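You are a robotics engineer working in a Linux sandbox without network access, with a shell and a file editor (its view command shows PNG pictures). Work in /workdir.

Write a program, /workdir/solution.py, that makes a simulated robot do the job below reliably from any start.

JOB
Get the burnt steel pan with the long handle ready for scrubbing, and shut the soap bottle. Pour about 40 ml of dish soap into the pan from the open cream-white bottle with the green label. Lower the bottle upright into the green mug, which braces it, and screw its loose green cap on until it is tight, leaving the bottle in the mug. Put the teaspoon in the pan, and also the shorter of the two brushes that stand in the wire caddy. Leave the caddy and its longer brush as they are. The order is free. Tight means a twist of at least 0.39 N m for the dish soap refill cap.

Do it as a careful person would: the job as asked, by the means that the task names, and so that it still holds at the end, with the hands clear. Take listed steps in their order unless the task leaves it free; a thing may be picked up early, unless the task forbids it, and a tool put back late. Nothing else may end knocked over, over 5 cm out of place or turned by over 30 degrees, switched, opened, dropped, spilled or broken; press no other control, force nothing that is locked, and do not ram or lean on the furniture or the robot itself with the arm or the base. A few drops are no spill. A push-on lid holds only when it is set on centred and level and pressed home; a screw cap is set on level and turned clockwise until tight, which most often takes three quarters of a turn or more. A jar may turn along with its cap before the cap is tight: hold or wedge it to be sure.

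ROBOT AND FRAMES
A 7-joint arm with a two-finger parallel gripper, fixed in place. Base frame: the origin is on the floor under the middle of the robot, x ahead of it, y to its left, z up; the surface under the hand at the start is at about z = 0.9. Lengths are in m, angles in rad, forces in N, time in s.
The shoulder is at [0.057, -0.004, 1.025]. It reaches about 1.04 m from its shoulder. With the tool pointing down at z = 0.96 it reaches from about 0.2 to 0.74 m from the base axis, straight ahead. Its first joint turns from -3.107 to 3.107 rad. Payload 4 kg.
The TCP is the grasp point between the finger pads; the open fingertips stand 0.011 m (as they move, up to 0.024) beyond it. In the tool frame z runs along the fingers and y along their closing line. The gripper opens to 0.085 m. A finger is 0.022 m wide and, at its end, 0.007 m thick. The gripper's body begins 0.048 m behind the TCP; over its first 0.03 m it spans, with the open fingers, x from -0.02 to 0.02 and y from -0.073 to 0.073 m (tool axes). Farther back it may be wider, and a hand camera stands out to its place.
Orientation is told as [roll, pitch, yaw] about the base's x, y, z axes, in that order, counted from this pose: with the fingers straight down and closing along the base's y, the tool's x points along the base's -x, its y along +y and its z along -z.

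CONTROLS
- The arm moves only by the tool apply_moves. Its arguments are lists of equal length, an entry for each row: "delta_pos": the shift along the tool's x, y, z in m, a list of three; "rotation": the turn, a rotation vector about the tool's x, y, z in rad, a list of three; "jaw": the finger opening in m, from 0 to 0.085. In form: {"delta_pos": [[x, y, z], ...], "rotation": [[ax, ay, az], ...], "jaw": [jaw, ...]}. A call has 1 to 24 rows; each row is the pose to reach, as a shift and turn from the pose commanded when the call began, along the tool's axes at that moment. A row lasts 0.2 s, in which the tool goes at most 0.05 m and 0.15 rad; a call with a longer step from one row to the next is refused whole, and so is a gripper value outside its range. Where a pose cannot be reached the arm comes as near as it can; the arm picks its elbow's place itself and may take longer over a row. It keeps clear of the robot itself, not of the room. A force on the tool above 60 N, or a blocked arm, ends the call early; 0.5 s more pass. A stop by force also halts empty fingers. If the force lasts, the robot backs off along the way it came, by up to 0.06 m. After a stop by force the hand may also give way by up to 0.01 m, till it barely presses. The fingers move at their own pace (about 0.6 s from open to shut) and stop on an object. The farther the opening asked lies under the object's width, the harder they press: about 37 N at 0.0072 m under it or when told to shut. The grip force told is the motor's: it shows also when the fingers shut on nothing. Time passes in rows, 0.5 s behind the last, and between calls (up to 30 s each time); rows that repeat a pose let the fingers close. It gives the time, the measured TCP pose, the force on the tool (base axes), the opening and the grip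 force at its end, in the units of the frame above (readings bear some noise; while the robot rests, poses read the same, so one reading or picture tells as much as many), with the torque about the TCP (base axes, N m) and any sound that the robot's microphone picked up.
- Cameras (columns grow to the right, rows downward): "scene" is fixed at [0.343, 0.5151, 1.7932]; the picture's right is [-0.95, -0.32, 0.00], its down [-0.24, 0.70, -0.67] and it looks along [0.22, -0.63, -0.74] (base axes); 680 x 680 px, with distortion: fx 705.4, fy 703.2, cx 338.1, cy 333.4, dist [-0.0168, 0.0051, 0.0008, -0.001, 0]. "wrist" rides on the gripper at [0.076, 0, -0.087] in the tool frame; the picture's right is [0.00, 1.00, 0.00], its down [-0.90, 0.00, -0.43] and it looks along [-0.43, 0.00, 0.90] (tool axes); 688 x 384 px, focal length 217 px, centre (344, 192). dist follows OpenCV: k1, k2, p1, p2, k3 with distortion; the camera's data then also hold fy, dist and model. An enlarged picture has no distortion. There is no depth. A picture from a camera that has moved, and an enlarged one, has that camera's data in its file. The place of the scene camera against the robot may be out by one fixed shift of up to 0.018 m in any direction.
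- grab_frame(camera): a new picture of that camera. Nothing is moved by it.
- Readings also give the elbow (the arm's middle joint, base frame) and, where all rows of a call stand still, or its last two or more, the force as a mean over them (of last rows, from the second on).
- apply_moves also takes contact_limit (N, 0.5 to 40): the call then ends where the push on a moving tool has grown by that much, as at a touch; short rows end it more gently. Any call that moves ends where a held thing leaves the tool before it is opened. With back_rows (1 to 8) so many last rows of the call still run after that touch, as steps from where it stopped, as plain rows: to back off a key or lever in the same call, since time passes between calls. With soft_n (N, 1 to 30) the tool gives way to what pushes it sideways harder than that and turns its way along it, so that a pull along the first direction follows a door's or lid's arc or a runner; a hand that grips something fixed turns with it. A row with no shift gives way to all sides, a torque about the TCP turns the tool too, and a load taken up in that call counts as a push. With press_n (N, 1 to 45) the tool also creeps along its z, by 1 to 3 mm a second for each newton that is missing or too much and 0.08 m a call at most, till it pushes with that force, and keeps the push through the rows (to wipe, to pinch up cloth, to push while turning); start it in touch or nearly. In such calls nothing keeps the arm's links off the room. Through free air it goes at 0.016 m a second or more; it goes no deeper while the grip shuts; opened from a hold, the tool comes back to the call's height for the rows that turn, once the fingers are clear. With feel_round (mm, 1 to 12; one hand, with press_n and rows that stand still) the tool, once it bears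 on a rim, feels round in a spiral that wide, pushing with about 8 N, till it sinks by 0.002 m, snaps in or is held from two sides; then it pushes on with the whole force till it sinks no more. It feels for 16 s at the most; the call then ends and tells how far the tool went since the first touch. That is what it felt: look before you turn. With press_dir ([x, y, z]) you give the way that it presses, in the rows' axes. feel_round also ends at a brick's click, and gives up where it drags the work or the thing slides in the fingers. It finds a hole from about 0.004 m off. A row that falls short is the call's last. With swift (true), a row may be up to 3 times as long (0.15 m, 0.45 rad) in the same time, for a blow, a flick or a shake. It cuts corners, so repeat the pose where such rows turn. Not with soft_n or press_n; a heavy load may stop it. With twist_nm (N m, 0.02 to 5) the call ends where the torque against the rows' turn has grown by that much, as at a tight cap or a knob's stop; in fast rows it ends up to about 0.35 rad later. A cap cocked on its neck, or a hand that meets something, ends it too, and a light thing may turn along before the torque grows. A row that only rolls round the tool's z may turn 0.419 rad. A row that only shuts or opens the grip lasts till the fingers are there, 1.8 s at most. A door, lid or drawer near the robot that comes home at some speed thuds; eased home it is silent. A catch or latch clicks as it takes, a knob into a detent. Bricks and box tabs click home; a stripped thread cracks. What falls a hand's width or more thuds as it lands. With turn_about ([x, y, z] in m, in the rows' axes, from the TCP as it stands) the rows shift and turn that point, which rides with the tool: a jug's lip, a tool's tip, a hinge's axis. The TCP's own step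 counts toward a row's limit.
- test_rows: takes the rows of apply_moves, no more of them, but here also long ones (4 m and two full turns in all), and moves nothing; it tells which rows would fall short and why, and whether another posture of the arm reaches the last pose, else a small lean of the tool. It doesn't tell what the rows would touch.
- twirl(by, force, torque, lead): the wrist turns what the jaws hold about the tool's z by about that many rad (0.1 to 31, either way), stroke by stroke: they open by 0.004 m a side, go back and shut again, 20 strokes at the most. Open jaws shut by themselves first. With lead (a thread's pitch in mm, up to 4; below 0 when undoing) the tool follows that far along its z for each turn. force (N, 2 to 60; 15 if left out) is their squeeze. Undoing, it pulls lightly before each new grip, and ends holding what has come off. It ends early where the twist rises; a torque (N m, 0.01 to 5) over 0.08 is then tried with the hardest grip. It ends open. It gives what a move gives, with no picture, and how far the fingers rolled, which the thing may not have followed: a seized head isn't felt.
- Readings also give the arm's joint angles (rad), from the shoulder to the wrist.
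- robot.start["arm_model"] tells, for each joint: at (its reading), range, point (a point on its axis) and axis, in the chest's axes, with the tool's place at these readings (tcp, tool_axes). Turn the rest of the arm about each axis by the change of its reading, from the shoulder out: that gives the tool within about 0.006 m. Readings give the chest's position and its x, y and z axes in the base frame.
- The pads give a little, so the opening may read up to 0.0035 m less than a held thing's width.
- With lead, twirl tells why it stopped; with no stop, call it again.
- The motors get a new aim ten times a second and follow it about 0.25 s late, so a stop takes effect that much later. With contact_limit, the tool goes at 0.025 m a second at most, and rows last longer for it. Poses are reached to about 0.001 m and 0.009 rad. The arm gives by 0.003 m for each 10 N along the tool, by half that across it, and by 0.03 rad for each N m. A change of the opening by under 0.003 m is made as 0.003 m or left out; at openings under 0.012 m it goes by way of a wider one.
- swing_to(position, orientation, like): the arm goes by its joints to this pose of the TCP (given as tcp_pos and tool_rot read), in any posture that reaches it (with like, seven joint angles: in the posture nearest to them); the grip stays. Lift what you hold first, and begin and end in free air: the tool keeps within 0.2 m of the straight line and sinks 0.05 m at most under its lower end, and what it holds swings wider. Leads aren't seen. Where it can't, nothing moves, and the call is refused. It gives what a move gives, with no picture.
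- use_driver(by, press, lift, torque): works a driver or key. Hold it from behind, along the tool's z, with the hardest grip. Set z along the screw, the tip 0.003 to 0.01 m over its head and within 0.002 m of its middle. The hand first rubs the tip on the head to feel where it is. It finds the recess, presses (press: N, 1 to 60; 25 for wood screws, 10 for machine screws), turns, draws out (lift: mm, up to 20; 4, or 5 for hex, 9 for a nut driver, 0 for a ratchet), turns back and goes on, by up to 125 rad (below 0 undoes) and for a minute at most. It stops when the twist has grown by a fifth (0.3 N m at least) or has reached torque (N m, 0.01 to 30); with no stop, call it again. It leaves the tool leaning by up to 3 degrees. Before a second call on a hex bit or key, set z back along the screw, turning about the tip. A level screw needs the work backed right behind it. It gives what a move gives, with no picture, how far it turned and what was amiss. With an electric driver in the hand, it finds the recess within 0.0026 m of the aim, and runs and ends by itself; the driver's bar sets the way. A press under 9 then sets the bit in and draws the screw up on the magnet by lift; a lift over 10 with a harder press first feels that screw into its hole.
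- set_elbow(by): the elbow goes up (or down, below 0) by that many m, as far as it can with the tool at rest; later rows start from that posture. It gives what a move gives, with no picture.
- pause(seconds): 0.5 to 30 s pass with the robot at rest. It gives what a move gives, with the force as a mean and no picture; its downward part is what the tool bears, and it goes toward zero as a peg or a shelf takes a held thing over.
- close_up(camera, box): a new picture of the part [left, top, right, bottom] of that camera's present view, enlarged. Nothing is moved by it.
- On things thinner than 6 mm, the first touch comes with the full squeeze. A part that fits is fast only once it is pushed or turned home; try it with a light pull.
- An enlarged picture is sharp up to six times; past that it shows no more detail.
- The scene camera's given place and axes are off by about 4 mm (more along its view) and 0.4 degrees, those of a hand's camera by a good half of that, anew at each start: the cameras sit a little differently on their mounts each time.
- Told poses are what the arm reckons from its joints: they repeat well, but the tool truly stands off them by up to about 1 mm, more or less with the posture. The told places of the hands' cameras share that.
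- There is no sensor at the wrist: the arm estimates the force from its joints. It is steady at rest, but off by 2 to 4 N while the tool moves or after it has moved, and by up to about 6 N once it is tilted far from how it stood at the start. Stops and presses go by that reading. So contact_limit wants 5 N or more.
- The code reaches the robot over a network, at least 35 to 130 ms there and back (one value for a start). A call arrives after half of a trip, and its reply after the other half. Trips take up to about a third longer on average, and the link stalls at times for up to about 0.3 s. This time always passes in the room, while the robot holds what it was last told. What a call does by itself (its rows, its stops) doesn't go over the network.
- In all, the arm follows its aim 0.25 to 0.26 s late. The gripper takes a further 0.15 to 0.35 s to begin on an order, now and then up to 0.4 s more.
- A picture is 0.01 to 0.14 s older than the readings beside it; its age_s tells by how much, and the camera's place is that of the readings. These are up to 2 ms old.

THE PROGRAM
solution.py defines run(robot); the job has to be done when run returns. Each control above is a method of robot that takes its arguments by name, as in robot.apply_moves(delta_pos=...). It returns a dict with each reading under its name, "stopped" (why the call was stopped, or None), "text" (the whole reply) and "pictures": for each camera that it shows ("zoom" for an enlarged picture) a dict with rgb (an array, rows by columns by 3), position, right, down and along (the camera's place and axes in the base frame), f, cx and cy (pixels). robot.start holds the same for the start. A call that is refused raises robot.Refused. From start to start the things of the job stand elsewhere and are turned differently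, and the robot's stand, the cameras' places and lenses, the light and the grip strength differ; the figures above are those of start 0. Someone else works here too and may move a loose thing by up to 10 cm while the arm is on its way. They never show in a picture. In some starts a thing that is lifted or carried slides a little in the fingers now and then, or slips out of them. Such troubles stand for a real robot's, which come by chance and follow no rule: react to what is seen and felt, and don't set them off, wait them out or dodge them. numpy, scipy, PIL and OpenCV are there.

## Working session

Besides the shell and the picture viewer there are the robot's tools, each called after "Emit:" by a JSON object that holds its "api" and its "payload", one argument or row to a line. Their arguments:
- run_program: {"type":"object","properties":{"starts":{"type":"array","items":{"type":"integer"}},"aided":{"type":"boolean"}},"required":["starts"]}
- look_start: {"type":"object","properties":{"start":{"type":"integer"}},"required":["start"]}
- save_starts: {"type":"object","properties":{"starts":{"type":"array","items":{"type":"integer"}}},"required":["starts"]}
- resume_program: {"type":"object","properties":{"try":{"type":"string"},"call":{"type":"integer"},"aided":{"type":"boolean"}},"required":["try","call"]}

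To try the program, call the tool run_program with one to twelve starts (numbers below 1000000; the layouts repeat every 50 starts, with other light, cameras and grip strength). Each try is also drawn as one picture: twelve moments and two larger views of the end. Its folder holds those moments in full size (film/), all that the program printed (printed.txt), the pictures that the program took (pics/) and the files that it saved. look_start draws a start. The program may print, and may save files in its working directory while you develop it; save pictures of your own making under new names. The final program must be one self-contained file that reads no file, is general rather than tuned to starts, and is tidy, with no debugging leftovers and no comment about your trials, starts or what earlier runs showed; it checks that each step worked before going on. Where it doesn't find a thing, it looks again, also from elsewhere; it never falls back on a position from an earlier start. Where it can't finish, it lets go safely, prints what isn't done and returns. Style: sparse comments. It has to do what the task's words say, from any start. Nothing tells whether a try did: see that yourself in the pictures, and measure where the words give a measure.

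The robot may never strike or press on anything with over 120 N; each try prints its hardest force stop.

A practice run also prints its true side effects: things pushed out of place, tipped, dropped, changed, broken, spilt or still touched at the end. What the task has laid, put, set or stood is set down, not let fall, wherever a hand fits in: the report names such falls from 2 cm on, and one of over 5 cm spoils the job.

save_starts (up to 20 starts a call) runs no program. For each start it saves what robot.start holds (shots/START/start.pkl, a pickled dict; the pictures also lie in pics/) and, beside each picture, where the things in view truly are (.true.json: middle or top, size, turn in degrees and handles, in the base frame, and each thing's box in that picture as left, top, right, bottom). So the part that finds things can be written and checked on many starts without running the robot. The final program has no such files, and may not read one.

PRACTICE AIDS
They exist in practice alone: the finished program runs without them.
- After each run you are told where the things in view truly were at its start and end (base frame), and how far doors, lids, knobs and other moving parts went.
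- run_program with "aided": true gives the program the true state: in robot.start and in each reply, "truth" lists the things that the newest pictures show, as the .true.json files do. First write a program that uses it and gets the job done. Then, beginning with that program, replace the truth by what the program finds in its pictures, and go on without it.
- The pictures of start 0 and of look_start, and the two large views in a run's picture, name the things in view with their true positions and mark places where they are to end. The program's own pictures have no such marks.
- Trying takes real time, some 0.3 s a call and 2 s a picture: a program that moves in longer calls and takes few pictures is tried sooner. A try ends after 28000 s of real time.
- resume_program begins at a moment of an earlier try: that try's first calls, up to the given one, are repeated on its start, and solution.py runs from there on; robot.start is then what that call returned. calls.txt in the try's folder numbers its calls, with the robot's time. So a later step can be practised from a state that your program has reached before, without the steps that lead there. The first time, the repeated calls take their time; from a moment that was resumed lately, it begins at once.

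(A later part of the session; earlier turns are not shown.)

```bash
cd /workdir && sed -n 1,700p solution.py
```

```text
"""Soap the pan, cap the bottle in the mug, and lay the teaspoon and the short brush in the pan."""
import contextlib
import itertools

import cv2
import numpy as np
from scipy import ndimage, optimize, signal
from scipy.spatial.transform import Rotation

UP = np.array([0.0, 0.0, 1.0])
DOWNWARD = np.diag([-1.0, 1.0, -1.0])
NOTHING = np.zeros((0, 4))
COUNTER = 0.9
OPEN, PALM = 0.085, 0.051

# Sizes of the things; heights count from each thing's foot.
BOTTLE_R, BOTTLE_H, SHOULDER_H, NECK_R, NECK_H, BOTTLE_WALL = 0.033, 0.19, 0.1335, 0.0145, 0.1715, 0.0012
MUG_R, MUG_H, MUG_FLOOR = 0.040, 0.094, 0.007
CAP_R, CAP_H, CAPPED_H, CAP_PITCH = 0.0183, 0.0175, 0.196, 0.004
PAN_R, PAN_H, PAN_FLOOR, PAN_FLOOR_R, PAN_REACH = 0.069, 0.068, 0.004, 0.063, 0.215
SPOON_L, BRUSH_L = 0.14, 0.164
BRUSH_R, BRUSH_GRIP_H, BRUSH_HEAD_H, LONG_HEAD_H = 0.0085, 0.101, 0.153, 0.21

# The soap runs at RUNNINESS times the cube of what stands over the lip (ml and s).
# Of the level's fall right after a dose, the share FILM is still on the bottle's wall.
DOSE, LEEWAY, FILM, RUNNINESS = 40.0, 3.5, 0.07, 1.5e-5
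BOTTLE_GRIP_H, BOTTLE_TILT, CARRY_H = 0.118, 0.9, 0.125
CAP_SLANT, STROKE, PRESS, TIGHT = 0.27, 2.8, 54.5, 0.39
NOTCHES = np.linspace(0, STROKE, 21)[1:]
JAWS = {"bottle": OPEN, "cap": 0.052, "spoon": 0.026, "brush": 0.038}
WIDTHS = {"bottle": 0.065, "cap": 0.036, "spoon": 0.0075, "brush": 0.016}


class Trouble(Exception):
    """A step did not work out."""


def unit(v):
    v = np.asarray(v, float)
    return v / np.linalg.norm(v, axis=-1, keepdims=True)


def heading(azimuth):
    return np.stack([np.cos(azimuth), np.sin(azimuth), np.zeros_like(azimuth)], -1)


def azimuth_of(v):
    return float(np.arctan2(v[1], v[0]))


def wrap(angle):
    return (angle + np.pi) % (2 * np.pi) - np.pi


def above(p, height=0.0):
    return np.array([p[0], p[1], COUNTER + height])


def apart(p, q):
    return float(np.hypot(p[0] - q[0], p[1] - q[1]))


def turn(rotvec):
    return cv2.Rodrigues(np.array(rotvec, float))[0]


def turn_of(R):
    return Rotation.from_matrix(R).as_rotvec()


def turn_between(a, b):
    axis = np.cross(a, b)
    return turn(axis * np.arctan2(np.linalg.norm(axis), a @ b) / (np.linalg.norm(axis) + 1e-12))


def tool_axes(azimuth, tilt=0.0, roll=0.0):
    """Fingers tilted from straight down toward the azimuth, with the camera on that side."""
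    return turn(azimuth * UP) @ turn([0, -tilt, 0]) @ DOWNWARD @ turn([0, 0, np.pi + roll])


def ring(count):
    return heading(np.arange(count) * 2 * np.pi / count)


def ramp(x, low, high):
    return np.clip((x - low) / (high - low), 0.0, 1.0)


def fingertip(jaw):
    """How far the fingertips stand beyond the TCP at this opening."""
    return float(np.interp(jaw, [0.0, 0.025, 0.045, 0.065, OPEN], [0.024, 0.024, 0.022, 0.018, 0.011]))


def beads(a, b, radius, count):
    """Spheres (x, y, z, radius) along a line."""
    return np.c_[np.linspace(a, b, count), np.full(count, radius)]


def hand_spheres(jaw):
    half = jaw / 2
    parts = [beads([0, 0, -0.10], [0, 0, -0.13], 0.039, 3), beads([0, 0, -0.16], [0, 0, -0.31], 0.047, 6),
             beads([0.066, -0.028, -0.155], [0.066, 0.028, -0.155], 0.026, 3),
             [[0.083, 0, -0.099, 0.028], [-0.052, 0, -0.092, 0.027]]]
    for side in (-1, 1):
        knuckle = side * (0.033 + 0.5 * half)
        parts += [beads([0, side * (half + 0.003), fingertip(jaw) - 0.011], [0, side * (half + 0.006), -0.015], 0.011, 3),
                  beads([0, side * (half + 0.012), -0.028], [0, knuckle, -0.048], 0.017, 3),
                  beads([0, knuckle, -0.066], [0, side * 0.012, -0.072], 0.022, 3)]
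    return np.vstack(parts)


class Kinematics:
    def __init__(self, start):
        model = start["arm_model"]
        origin, axes = np.array(start["chest position"]), np.array(start["chest axes"])
        self.at = np.array(model["at"])
        self.low, self.high = np.array(model["range"]).T
        self.points = np.array(model["point"]) @ axes + origin
        self.axes = unit(np.array(model["axis"]) @ axes)
        self.tcp = np.array(model["tcp"]) @ axes + origin
        self.tool = Rotation.from_matrix((np.array(model["tool_axes"]) @ axes).T).as_matrix()
        self.shoulder = np.array([*self.points[0, :2], self.points[1, 2]])
        self.upper, self.fore, self.hand = np.linalg.norm(np.diff([*self.points[1::2], self.tcp], axis=0), axis=1)

    def forward(self, q):
        """The TCP, the tool's axes, and a point and the axis of each joint."""
        R, shift = np.eye(3), np.zeros(3)
        points, axes = np.empty((7, 3)), np.empty((7, 3))
        for i in range(7):
            points[i], axes[i] = R @ self.points[i] + shift, R @ self.axes[i]
            R = R @ turn(self.axes[i] * (q[i] - self.at[i]))
            shift = points[i] - R @ self.points[i]
        return R @ self.tcp + shift, R @ self.tool, points, axes

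    def follow(self, q, p, R):
        """The posture that reaches the pose from a nearby posture, or None."""
        for k in range(25):
            tcp, tool, points, axes = self.forward(q)
            error = np.r_[p - tcp, 0.3 * turn_of(R @ tool.T)]
            if k > 3 and np.linalg.norm(error) < 5e-4:
                return q
            J = np.vstack([np.cross(axes, tcp - points).T, 0.3 * axes.T])
            inverse = J.T @ np.linalg.inv(J @ J.T + 1e-4 * np.eye(6))
            ease = np.clip(self.low + 0.4 - q, 0, None) - np.clip(q - self.high + 0.4, 0, None)
            ease[2] -= 0.2 * q[2]
            step = inverse @ error + (k < 3) * (np.eye(7) - inverse @ J) @ ease
            q = np.clip(q + step * min(1.0, 0.4 / (np.abs(step).max() + 1e-9)), self.low, self.high)
        return None

    def solve(self, p, R):
        """An elbow-up posture, with the wrist bent downward where its joints have room for that, or None."""
        wrist = p - self.hand * R[:, 2] - self.shoulder
        span = np.linalg.norm(wrist)
        bend = (span ** 2 - self.upper ** 2 - self.fore ** 2) / (2 * self.upper * self.fore)
        if not -0.9 < bend < 0.995:
            return None
        q = np.zeros(7)
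        q[0], q[3] = azimuth_of(wrist), np.arccos(bend)
        q[1] = np.arccos(wrist[2] / span) - np.arctan2(self.fore * np.sin(q[3]), self.upper + self.fore * bend)
        _, tool, _, axes = self.forward(q)
        basis = np.array([np.cross(axes[5], axes[4]), axes[5], axes[4]])
        M = basis @ R @ tool.T @ basis.T
        a, b, c = np.arctan2(M[1, 2], M[0, 2]), np.arccos(np.clip(M[2, 2], -1, 1)), np.arctan2(M[2, 1], -M[2, 0])
        c *= np.sign(axes[4] @ axes[6])
        found = [self.follow(np.r_[q[:4], seed], p, R) for seed in ([a, b, c], [wrap(a + np.pi), -b, wrap(c + np.pi)])]
        return max((q for q in found if q is not None), default=None,
                   key=lambda q: min((self.high - np.abs(q))[4::2].min(), 0.6) + 0.1 * (q[5] > 0))

    def margin(self, q):
        return float(min((q - self.low).min(), (self.high - q).min()))

    def radial(self, p):
        return azimuth_of(p - self.shoulder)


def post_distance(P, centre, radius, top):
    out = np.hypot(P[:, 0] - centre[0], P[:, 1] - centre[1]) - radius
    return corner_distance(out, P[:, 2] - COUNTER - top)


def corner_distance(*gaps):
    gaps = np.array(gaps)
    return np.linalg.norm(np.maximum(gaps, 0), axis=0) + np.minimum(gaps.max(axis=0), 0)


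def rod_distance(P, a, b, radius):
    along = np.clip((P - a) @ (b - a) / ((b - a) @ (b - a)), 0, 1)
    return np.linalg.norm(P - a - along[:, None] * (b - a), axis=1) - radius


class World:
    """Where the things were last seen, and how near a set of spheres comes to them."""

    def __init__(self):
        self.at = {}
        self.facing = {}
        self.inward = None
        self.spots = []

    def braced(self):
        return {"bottle", "mug"} <= set(self.at) and apart(self.at["bottle"], self.at["mug"]) < MUG_R

    def note(self, name, place, facing):
        """Takes in a sighting; the mug goes with the bottle that stands in it."""
        if name == "bottle" and self.braced():
            self.at["mug"] = above(place + (self.at["mug"] - place) * 0.002 / max(apart(self.at["mug"], place), 0.002))
        self.at[name], self.facing[name] = place, facing

    def along(self):
        """The direction along the wall from the pan toward the caddy."""
        left = np.cross(UP, self.inward)
        return left * np.sign((self.at["caddy"] - self.at["pan"]) @ left)

    def distances(self, P):
        at, facing = self.at, self.facing
        yield "counter", P[:, 2] - COUNTER
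        if "bottle" in at:
            for radius, top in ((BOTTLE_R, 0.145), (0.027, 0.163), (0.02, 0.2)):
                yield "bottle", post_distance(P, at["bottle"], radius, top)
        if "mug" in at:
            yield "mug", post_distance(P, at["mug"], MUG_R, MUG_H)
            yield "mug", post_distance(P, at["mug"] + 0.06 * heading(facing["mug"]), 0.017, 0.085)
        if "cap" in at:
            yield "cap", post_distance(P, at["cap"], CAP_R, CAP_H)
        for name, radius in (("spoon", 0.012), ("brush", 0.035)):
            if name in at:
                half = 0.06 * heading(facing.get(name) or 0.0)
                yield name, rod_distance(P, at[name] - half, at[name] + half, radius)
        if "pan" in at:
            wall = np.abs(np.hypot(*(P - at["pan"]).T[:2]) - PAN_R + 0.003) - 0.004
            yield "pan", corner_distance(wall, P[:, 2] - COUNTER - PAN_H)
            way = heading(facing["pan"])
            yield "pan", rod_distance(P, above(at["pan"], 0.056) + PAN_R * way,
                                      above(at["pan"], 0.087) + (PAN_REACH - 0.01) * way, 0.013)
        if self.inward is None:
            return
        depth = P @ self.inward
        yield "wall", max(at["pan"] @ self.inward + PAN_R, at["caddy"] @ self.inward + 0.12) - depth
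        front, side, height = at["caddy"] @ self.inward - depth, (P - at["caddy"]) @ self.along(), P[:, 2] - COUNTER
        for reach, half, top in ((0.04, 0.155, 0.095), (0.012, 0.142, 0.165), (0.045, 0.12, 0.165)):
            yield "caddy", corner_distance(front - reach, np.abs(side) - half, height - top)
        yield "caddy", corner_distance(front - 0.04, np.abs(side - 0.03) - 0.08, height - 0.25)
        yield "tap", corner_distance(front - 0.22, np.abs(side - 0.2) - 0.04, height - 0.40)

    def clearance(self, spheres, skip=()):
        return min((float((d - spheres[:, 3]).min()) for name, d in self.distances(spheres[:, :3]) if name not in skip),
                   default=1.0)


def between(a, b, step, swivel):
    """Poses from a to b, at most a step and a swivel apart."""
    spin = turn_of(a[1].T @ b[1])
    count = int(max(1, np.ceil(np.linalg.norm(b[0] - a[0]) / step), np.ceil(np.linalg.norm(spin) / swivel)))
    return [(a[0] + (b[0] - a[0]) * k / count, a[1] @ turn(spin * k / count)) for k in range(1, count + 1)]


def through(poses, step, swivel):
    return poses[:1] + [pose for a, b in zip(poses, poses[1:]) for pose in between(a, b, step, swivel)]


def placed(spheres, p, R):
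    return np.c_[spheres[:, :3] @ R.T + p, spheres[:, 3]]


LIFTS = ((0, 0), (0, 0.04), (0.3, 0), (0.3, 0.05), (0, 0.1), (0.6, 0), (0.6, 0.06), (0.3, 0.12), (0, 0.18))


class Arm:
    def __init__(self, robot, world):
        self.robot, self.world = robot, world
        self.model = Kinematics(robot.start)
        self.jaw = OPEN
        self.load = NOTHING
        self.note(robot.start)

    def note(self, reply):
        self.p = np.array(reply["tcp_pos"])
        self.R = Rotation.from_euler("xyz", reply["tool_rot"]).as_matrix() @ DOWNWARD
        self.q = np.array(reply["joint angles"])
        self.width = reply["gripper_width"]
        self.force, self.torque = np.array(reply.get("mean force", reply["force"])), np.array(reply["torque"])
        self.stopped = reply["stopped"]

    def rows(self, poses, **options):
        self.note(self.robot.apply_moves(delta_pos=[(self.R.T @ (p - self.p)).tolist() for p, _ in poses],
                                         rotation=[turn_of(self.R.T @ R).tolist() for _, R in poses],
                                         jaw=[float(self.jaw)] * len(poses), **options))

    def trace(self, poses, step=0.04, swivel=0.12, **options):
        """Moves through the poses; False where the arm was stopped or fell short."""
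        path = through([(self.p, self.R)] + poses, step, swivel)[1:]
        size = int(np.ceil(len(path) / np.ceil(len(path) / 24)))
        for k in range(0, len(path), size):
            part = path[k:k + size]
            self.rows(part, **options)
            if not self.stopped and not self.near(*part[-1], 0.006, 0.025) and self.near(*part[-1], 0.03, 0.1):
                self.rows(part[-1:], **options)
            if self.stopped or not self.near(*part[-1], 0.006, 0.025):
                return False
        return True

    def move(self, poses, **options):
        if not self.trace(poses, **options):
            raise Trouble(self.hindrance())

    def hindrance(self):
        return self.stopped.split(";")[0] if self.stopped else "the arm did not get to its pose"

    def go(self, p, R=None, **options):
        return self.trace([(p, self.R if R is None else R)], **options)

    def near(self, p, R, shift, angle):
        return np.linalg.norm(p - self.p) < shift and np.linalg.norm(turn_of(self.R.T @ R)) < angle

    def settle(self, p, R, shift=0.001, angle=0.008):
        for _ in range(4):
            if self.near(p, R, shift, angle):
                return
            self.go(p, R)

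    def feel(self, p, R=None, limit=6.0, step=0.003):
        """Creeps toward the pose; True where something was touched on the way."""
        self.go(p, R, step=step, contact_limit=limit)
        return bool(self.stopped)

    def withdraw(self, p):
        """Draws the hand off a thing; parting from it can end the first call."""
        self.go(p, step=0.02) or self.go(p, step=0.02)

    def grip(self, jaw):
        if jaw != self.jaw:
            self.jaw = jaw
            self.rows([(self.p, self.R)] * 2)

    def wait(self, seconds):
        self.note(self.robot.pause(seconds=seconds))

    def body(self, p, R, q=None, jaw=None):
        """Spheres over the hand and its load and, given a posture, over the arm's links."""
        parts = [placed(np.vstack([hand_spheres(self.width if jaw is None else jaw), self.load]), p, R)]
        if q is not None:
            shoulder, elbow, wrist = self.model.forward(q)[2][1::2]
            parts += [beads(shoulder, elbow, 0.052, 10)[2:], beads(elbow, wrist, 0.052, 8)]
        return np.vstack(parts)

    def room(self, poses, skip=(), jaw=None, q=None):
        """The least clearance along the poses and the postures that reach them; -1 where one is out of reach."""
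        least, postures = 1.0, []
        for p, R in poses:
            q = self.model.solve(p, R) if q is None else self.model.follow(q, p, R)
            if q is None or self.model.margin(q) < 0.06:
< truncated lines 352-409 >
...s[-1]))
                if room > most + 0.005:
                    most, found = room, (top, postures[-1])
                if most > 0.03:
                    break
        return found

    def rise(self):
        """Lifts the hand to above the tallest of the loose things."""
        if self.p[2] < COUNTER + 0.23:
            self.go(*self.raised(self.p, self.R, self.q, 0.26)[0], step=0.03)

    def travel(self, p, R, detour=True):
        """Goes through free air to the pose, over whatever is in the way."""
        goal = self.model.solve(p, R)
        if goal is None:
            raise Trouble("a pose is out of reach")
        routes = []
        for height in (0.0, 0.16, 0.24, 0.30, 0.36):
            (first, a), (second, b) = self.raised(self.p, self.R, self.q, height), self.raised(p, R, goal, height)
            room, postures = self.room(between(first, second, 0.04, 0.12), q=a)
            if room > 0 and np.abs(np.diff([a, *postures, b], axis=0)).max() < 0.4:
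                routes.append((min(room, 0.035) + 0.002, [first, second], []))
            stations = self.stations(a, b)
            routes.append((min(self.swing_room([a] + stations), 0.035), [first], stations))
            if max(route[0] for route in routes) >= 0.035:
                break
        room, poses, stations = max(routes, key=lambda route: route[0])
        if room < 0.004 and detour:
            azimuth = self.model.radial((self.p + p) / 2)
            self.travel(above(self.model.shoulder + 0.5 * heading(azimuth), 0.36), tool_axes(azimuth, 0.9), False)
            return self.travel(p, R, False)
        if room < 0.004:
            raise Trouble("no free way was found")
        if not self.near(*poses[-1], 0.003, 0.015):
            self.move(poses)
        for q in stations:
            if not self.swing(q) and (self.stopped or not self.go(*self.model.forward(q)[:2])):
                raise Trouble(self.hindrance())
        if not self.near(p, R, 0.003, 0.015):
            self.move([(p, R)], step=0.03)


EYE = np.array([0.076, 0.0, -0.087])
EYE_AXES = np.array([[0.0, 1.0, 0.0], [-0.902, 0.0, -0.4317], [-0.4317, 0.0, 0.902]])


def blocked(eye, rays, spheres):
    offsets = spheres[:, :3] - eye
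    tangent = np.sum(offsets ** 2, axis=1) - spheres[:, 3] ** 2
    return (rays @ offsets[tangent > 0].T > np.sqrt(tangent[tangent > 0])).any(-1)


def hand_blocks(jaw):
    """Corners of convex blocks that hold the parts of the gripper which its own camera sees."""
    half, tip = jaw / 2, fingertip(jaw)
    plates = ((0.012, [(half, tip + 0.0015), (half + 0.009, tip + 0.0015), (half + 0.018, tip - 0.04), (half, tip - 0.04)]),
              (0.021, [(half + 0.002, tip - 0.036), (half + 0.022, tip - 0.036), (half + 0.034, tip - 0.056),
                       (0.045, -0.1), (0.0, -0.075)]),
              (0.040, [(0.0, -0.064), (0.022, -0.064), (0.04, -0.085), (0.0, -0.085)]))
    return [np.array([[x, side * y, z] for x in (-depth, depth) for y, z in corners])
            for depth, corners in plates for side in (-1, 1)]


class View:
    """A picture with its camera. Colours are logarithms, counted from the given grey."""

    def __init__(self, picture, grey=None, correction=None):
        self.told = np.array(picture["position"], float)
        self.told_axes = Rotation.from_matrix([picture["right"], picture["down"], picture["along"]]).as_matrix()
        self.focal = np.array([picture["f"], picture.get("fy", picture["f"])], float)
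        self.centre = np.array([picture["cx"], picture["cy"]], float) - 0.5
        self.dist = picture.get("dist")
        self.correct(np.zeros(6) if correction is None else correction)
        self.rgb = np.asarray(picture["rgb"], np.float32)
        self.grey = np.median(self.rgb, axis=(0, 1)) + 1 if grey is None else grey
        self.hidden = np.zeros(self.rgb.shape[:2], np.uint8)
        self.blurred = {}

    def correct(self, correction):
        """Shifts and turns the camera in its own axes."""
        self.position = self.told + correction[:3] @ self.told_axes
        self.axes = turn(correction[3:]) @ self.told_axes

    def hand(self):
        """The tool's pose that goes with a picture of the hand's camera."""
        R = self.told_axes.T @ EYE_AXES
        return self.told - R @ EYE, R

    def project(self, P):
        local = (np.asarray(P, float) - self.position) @ self.axes.T
        flat = local[..., :2] / np.maximum(local[..., 2:], 1e-3)
        if self.dist is not None:
            k1, k2, p1, p2, k3 = self.dist
            x, y = np.clip(flat[..., 0], -1.5, 1.5), np.clip(flat[..., 1], -1.5, 1.5)
            r2 = x * x + y * y
            gain = 1 + r2 * (k1 + r2 * (k2 + r2 * k3))
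            flat = np.stack([x * gain + 2 * p1 * x * y + p2 * (r2 + 2 * x * x),
                             y * gain + p1 * (r2 + 2 * y * y) + 2 * p2 * x * y], -1)
        return flat * self.focal + self.centre

    def ray(self, pixel):
        flat = (np.asarray(pixel, float) - self.centre) / self.focal
        return unit(np.concatenate([flat, np.ones_like(flat[..., :1])], -1) @ self.axes)

    def scale(self, P):
        """Pixels to the metre at a point."""
        return self.focal[0] / np.maximum((P - self.position) @ self.axes[2], 0.01)

    def hide(self, spheres, blocks=()):
        rows, columns = self.hidden.shape
        rays = self.ray(np.stack(np.meshgrid(np.arange(1.5, columns, 4), np.arange(1.5, rows, 4)), -1))
        hit = blocked(self.position, rays, spheres).astype(np.uint8)
        self.hidden |= cv2.resize(hit, (columns, rows), interpolation=cv2.INTER_NEAREST)
        self.blurred = {}
        for block in blocks:
            cv2.fillConvexPoly(self.hidden, cv2.convexHull(np.clip(self.project(block), -2e4, 2e4).astype(np.int32)), 1)

    def sample(self, P, blur=0.7):
        """Lightness, green over red and green over blue at the points; NaN where they are out of sight."""
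        blur = max(0.5, round(2 * blur) / 2)
        if blur not in self.blurred:
            red, green, blue = cv2.split(np.log(cv2.GaussianBlur(self.rgb, (0, 0), blur) / np.float32(self.grey) + 0.06))
            self.blurred[blur] = cv2.merge([(red + 2 * green + blue) / 4, green - red, green - blue])
            self.blurred[blur][self.hidden > 0] = np.nan
        pixels = np.clip(self.project(P), -9, 9999).astype(np.float32)
        count = pixels.size // 2
        values = cv2.remap(self.blurred[blur], np.resize(pixels, (count // 512 + 1, 512, 2)), None, cv2.INTER_LINEAR,
                           borderMode=cv2.BORDER_CONSTANT, borderValue=(np.nan,) * 3)
        return values.reshape(-1, 3)[:count].T.reshape(3, *pixels.shape[:-1])


def average(values, share=0.5):
    """The mean over the last axis; NaN where less than that share of it is in sight."""
    seen = np.isfinite(values).sum(-1)
    return np.where(seen >= share * values.shape[-1], np.nansum(values, -1) / np.maximum(seen, 1), np.nan)


def lattice(halves, steps):
    axes = [np.arange(-round(half / step), round(half / step) + 1) * step for half, step in zip(halves, steps)]
    return np.stack(np.meshgrid(*axes, indexing="ij"), -1).reshape(-1, len(axes))


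def patch(centre, half, step):
    return centre + lattice([half, half, 0], [step] * 3)


def peak(score, places):
    """The place with the best score, the middlemost where several tie, and that score."""
    scores = np.nan_to_num(score(places), nan=-1.0)
    tied = places[scores > scores.max() - 1e-4]
    return tied[np.linalg.norm(tied - tied.mean(0), axis=1).argmin()], float(scores.max())


def edge_marks(view, points, outward, measure, reach):
    """Where the measure falls most steeply across an outline: pixels, and normals scaled by how clear that is."""
    steps = np.linspace(-1.3, 1.3, 53) * reach
    scale = view.scale(points)
    pixel = 1 / np.median(scale)
    profile = measure(*view.sample(points[:, None] + steps[:, None] * outward[:, None], 1.0))
    width = max(0.1 * reach, 0.7 * pixel) / (steps[1] - steps[0])
    fall = -2.5 * width * ndimage.gaussian_filter1d(profile, width, axis=1, order=1, mode="nearest", truncate=2.5)
    fall = np.nan_to_num(fall) * (np.abs(steps) <= reach) * (1 - 0.25 * (steps / reach) ** 2)
    tangent = unit(np.gradient(view.project(points), axis=0) + 1e-9)
    marks = view.project(points + steps[fall.argmax(1), None] * outward)
    return marks, tangent[:, ::-1] * [1, -1] / scale[:, None], ramp(fall.max(1), 0.02, 0.08)


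def fit_outline(views, outline, params, spread, reaches):
    """Fits outline(params, view), a list of (points, outward, measure), to edges; also gives the share that fits."""
    prior = params = np.array(params, float)
    for reach in reaches:
        found = [edge_marks(view, *part, reach) for view in views for part in outline(params, view)]
        marks, normals, weights = (np.concatenate(column) for column in zip(*found))
        slack = reach / 4

        def misses(x):
            pixels = np.concatenate([view.project(part[0]) for view in views for part in outline(x, view)])
            return np.sum((pixels - marks) * normals, axis=1) / slack

        params = optimize.least_squares(lambda x: np.r_[weights * np.arcsinh(misses(x)), (x - prior) / spread],
                                        params, loss="soft_l1", x_scale=spread, max_nfev=25).x
    return params, float(np.mean((weights > 0.3) & (np.abs(misses(params)) < 1.5)))


def circle(centre, radius, measure, axis=UP, span=(-np.pi, np.pi), count=72):
    outward = heading(np.linspace(*span, count, endpoint=False)) @ turn_between(UP, axis).T
    return centre + radius * outward, outward, measure


def disc(radius):
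    return np.vstack([np.zeros((1, 3)), 0.5 * radius * ring(5), radius * ring(10)])


def flanks(view, places, axis=UP):
    """Unit vectors that run across both the axis and the line of sight."""
    return unit(np.cross(axis, places - view.position) + 1e-9)


def middle_value(values):
    """The median over the last axis of what is in sight."""
    rank = np.isfinite(values).sum(-1, keepdims=True) // 2
    return np.take_along_axis(np.sort(values, -1), rank, -1)


def green(lightness, over_red, over_blue):
    return np.minimum(over_red, 0.7 * over_blue + 0.05)


def mug_green(lightness, over_red, over_blue):
    return ramp(over_red, 0.25, 0.5) * ramp(over_blue, 0.1, 0.3) * ramp(over_red - over_blue, -0.15, 0.0)


def cream(lightness, over_red, over_blue):
    return 0.3 * lightness + np.minimum(over_red, 0.14) + 0.7 * np.minimum(over_blue, 0.07)


def tan(lightness, over_red, over_blue):
    return ramp(over_blue - over_red, 0.12, 0.3) * ramp(-over_red, 0.02, 0.08) * ramp(over_red, -0.5, -0.33)


def mug_score(view, places):
    """A green wall under an opening that is light at its edge and dark at its floor."""
    out, to = ring(12), view.position - places
    wall = places[:, None, None] + MUG_R * 0.95 * out + np.array([0.02, 0.05, 0.075])[:, None, None] * UP
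    shown = (to @ out.T - MUG_R) / np.linalg.norm(to, axis=1, keepdims=True)
    glaze = average(np.where(shown > 0.6 * shown.max(1, keepdims=True), mug_green(*view.sample(wall)).mean(1), np.nan), 0.15)
    inside = view.sample(places[:, None] + (MUG_H - 0.004) * UP + 0.032 * out)
    beside = places[:, None] + 0.05 * UP + np.array([-0.056, 0.056])[:, None] * flanks(view, places)[:, None]
    bare = 1 - average(ramp(green(*inside), 0.1, 0.4)) - 0.4 * np.nan_to_num(average(mug_green(*view.sample(beside))))
    floor = average(view.sample(places[:, None] + 0.02 * UP + disc(0.012))[0])
    handle = np.nan_to_num(mug_green(*view.sample(places[:, None] + 0.07 * UP + 0.058 * ring(36)))).max(1)
    well = average(ramp(inside[0] - floor[:, None], 0.15, 0.6)) ** 2 * handle
    slant = ramp(shown.max(1), 0.1, 0.25)
    return bare * (np.where(slant > 0, slant * glaze, 0) + np.where(slant < 1, (1 - slant) * well, 0))


def bottle_score(view, places):
    """A light, faintly green shape of the bottle's outline."""
    heights = np.linspace(0.01, 0.18, 9)
    radii = np.interp(heights, [SHOULDER_H, NECK_H], [BOTTLE_R, NECK_R])[:, None]
    axis, across = places[:, None] + heights[:, None] * UP, flanks(view, places)[:, None]
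    inner, outer = (view.sample(np.concatenate([axis + gap * across, axis - gap * across], 1))
                    for gap in (0.6 * radii, radii + 0.013))
    tinted = ramp(inner[1], 0.02, 0.07) * ramp(inner[2], -0.11, -0.04)
    return average(tinted * ramp(cream(*inner) - cream(*outer), 0.0, 0.15), 0.6)


def cap_score(view, places):
    """A yellowish green spot with no green round it."""
    centres = places[:, None] + CAP_H / 2 * UP
    inner, outer = view.sample(centres + disc(0.012)), green(*view.sample(centres + 0.033 * ring(12)))
    ground = np.clip(middle_value(outer), -0.05, 0.1)
    spot = ramp(green(*inner) - ground, 0.04, 0.16) * ramp(inner[2] - inner[1], -0.2, -0.05)
    return average(spot) * (1 - average(ramp(outer - ground, 0.06, 0.2), 0.2)) ** 2


def pan_score(view, places):
    """A burnt floor, seen through the rim, that is darker than what lies round the pan."""
    floor = places[:, None] + PAN_FLOOR * UP + np.vstack([disc(0.035), 0.054 * ring(16)])
    share = (PAN_H - PAN_FLOOR) / (view.position[2] - floor[..., 2:])
    passing = floor + share * (view.position - floor) - places[:, None]
    lightness, over_red, _ = view.sample(floor, 0.002 * view.scale(places.mean(0)).clip(0, 2000))
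    lightness[np.hypot(passing[..., 0], passing[..., 1]) > PAN_R - 0.005] = np.nan
    outer = view.sample(places[:, None] + PAN_H * UP + (PAN_R + 0.014) * ring(20))[0]
    burnt = ramp(middle_value(outer) - lightness, 0.25, 0.7) * ramp(over_red, -0.6, -0.4)
    return average(burnt, 0.2) * average(ramp(outer - middle_value(lightness), 0.2, 0.5), 0.3)


def handle_score(view, pan, azimuths):
    """A black bar that stands out from the pan toward each azimuth."""
    reach = np.linspace(0.105, PAN_REACH - 0.015, 10)[:, None]
    line = pan + reach * heading(azimuths)[:, None] + (0.052 + 0.19 * reach) * UP
    across = 0.021 * flanks(view, line, heading(azimuths)[:, None])
    left, bar, right = (view.sample(line + side * across)[0] for side in (-1, 0, 1))
    return average(ramp(left - bar, 0.05, 0.4) / 2 + ramp(right - bar, 0.05, 0.4) / 2) ** 2


def tuft_score(view, heads):
    """A tan ball of a brush head's size."""
    across = flanks(view, heads)
    plane = np.stack([across, flanks(view, heads, across), 0 * across], 1)
    tuft, around = (average(tan(*view.sample(heads[:, None] + shape @ plane, 0.002 * view.scale(heads.mean(0)).clip(0, 2000))))
                    for shape in (disc(0.017), 0.04 * ring(12)))
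    return tuft * (1 - 0.8 * around)


def wood_score(view, points, axis):
    """A pale rod of the brush handle's width through each point."""
    across = flanks(view, points, axis)
    inner, outer = (view.sample(np.stack([points - gap * across, points + gap * across]), 0.0005 * view.scale(points).mean())
                    for gap in (0.65 * BRUSH_R, 1.3 * BRUSH_R))
```

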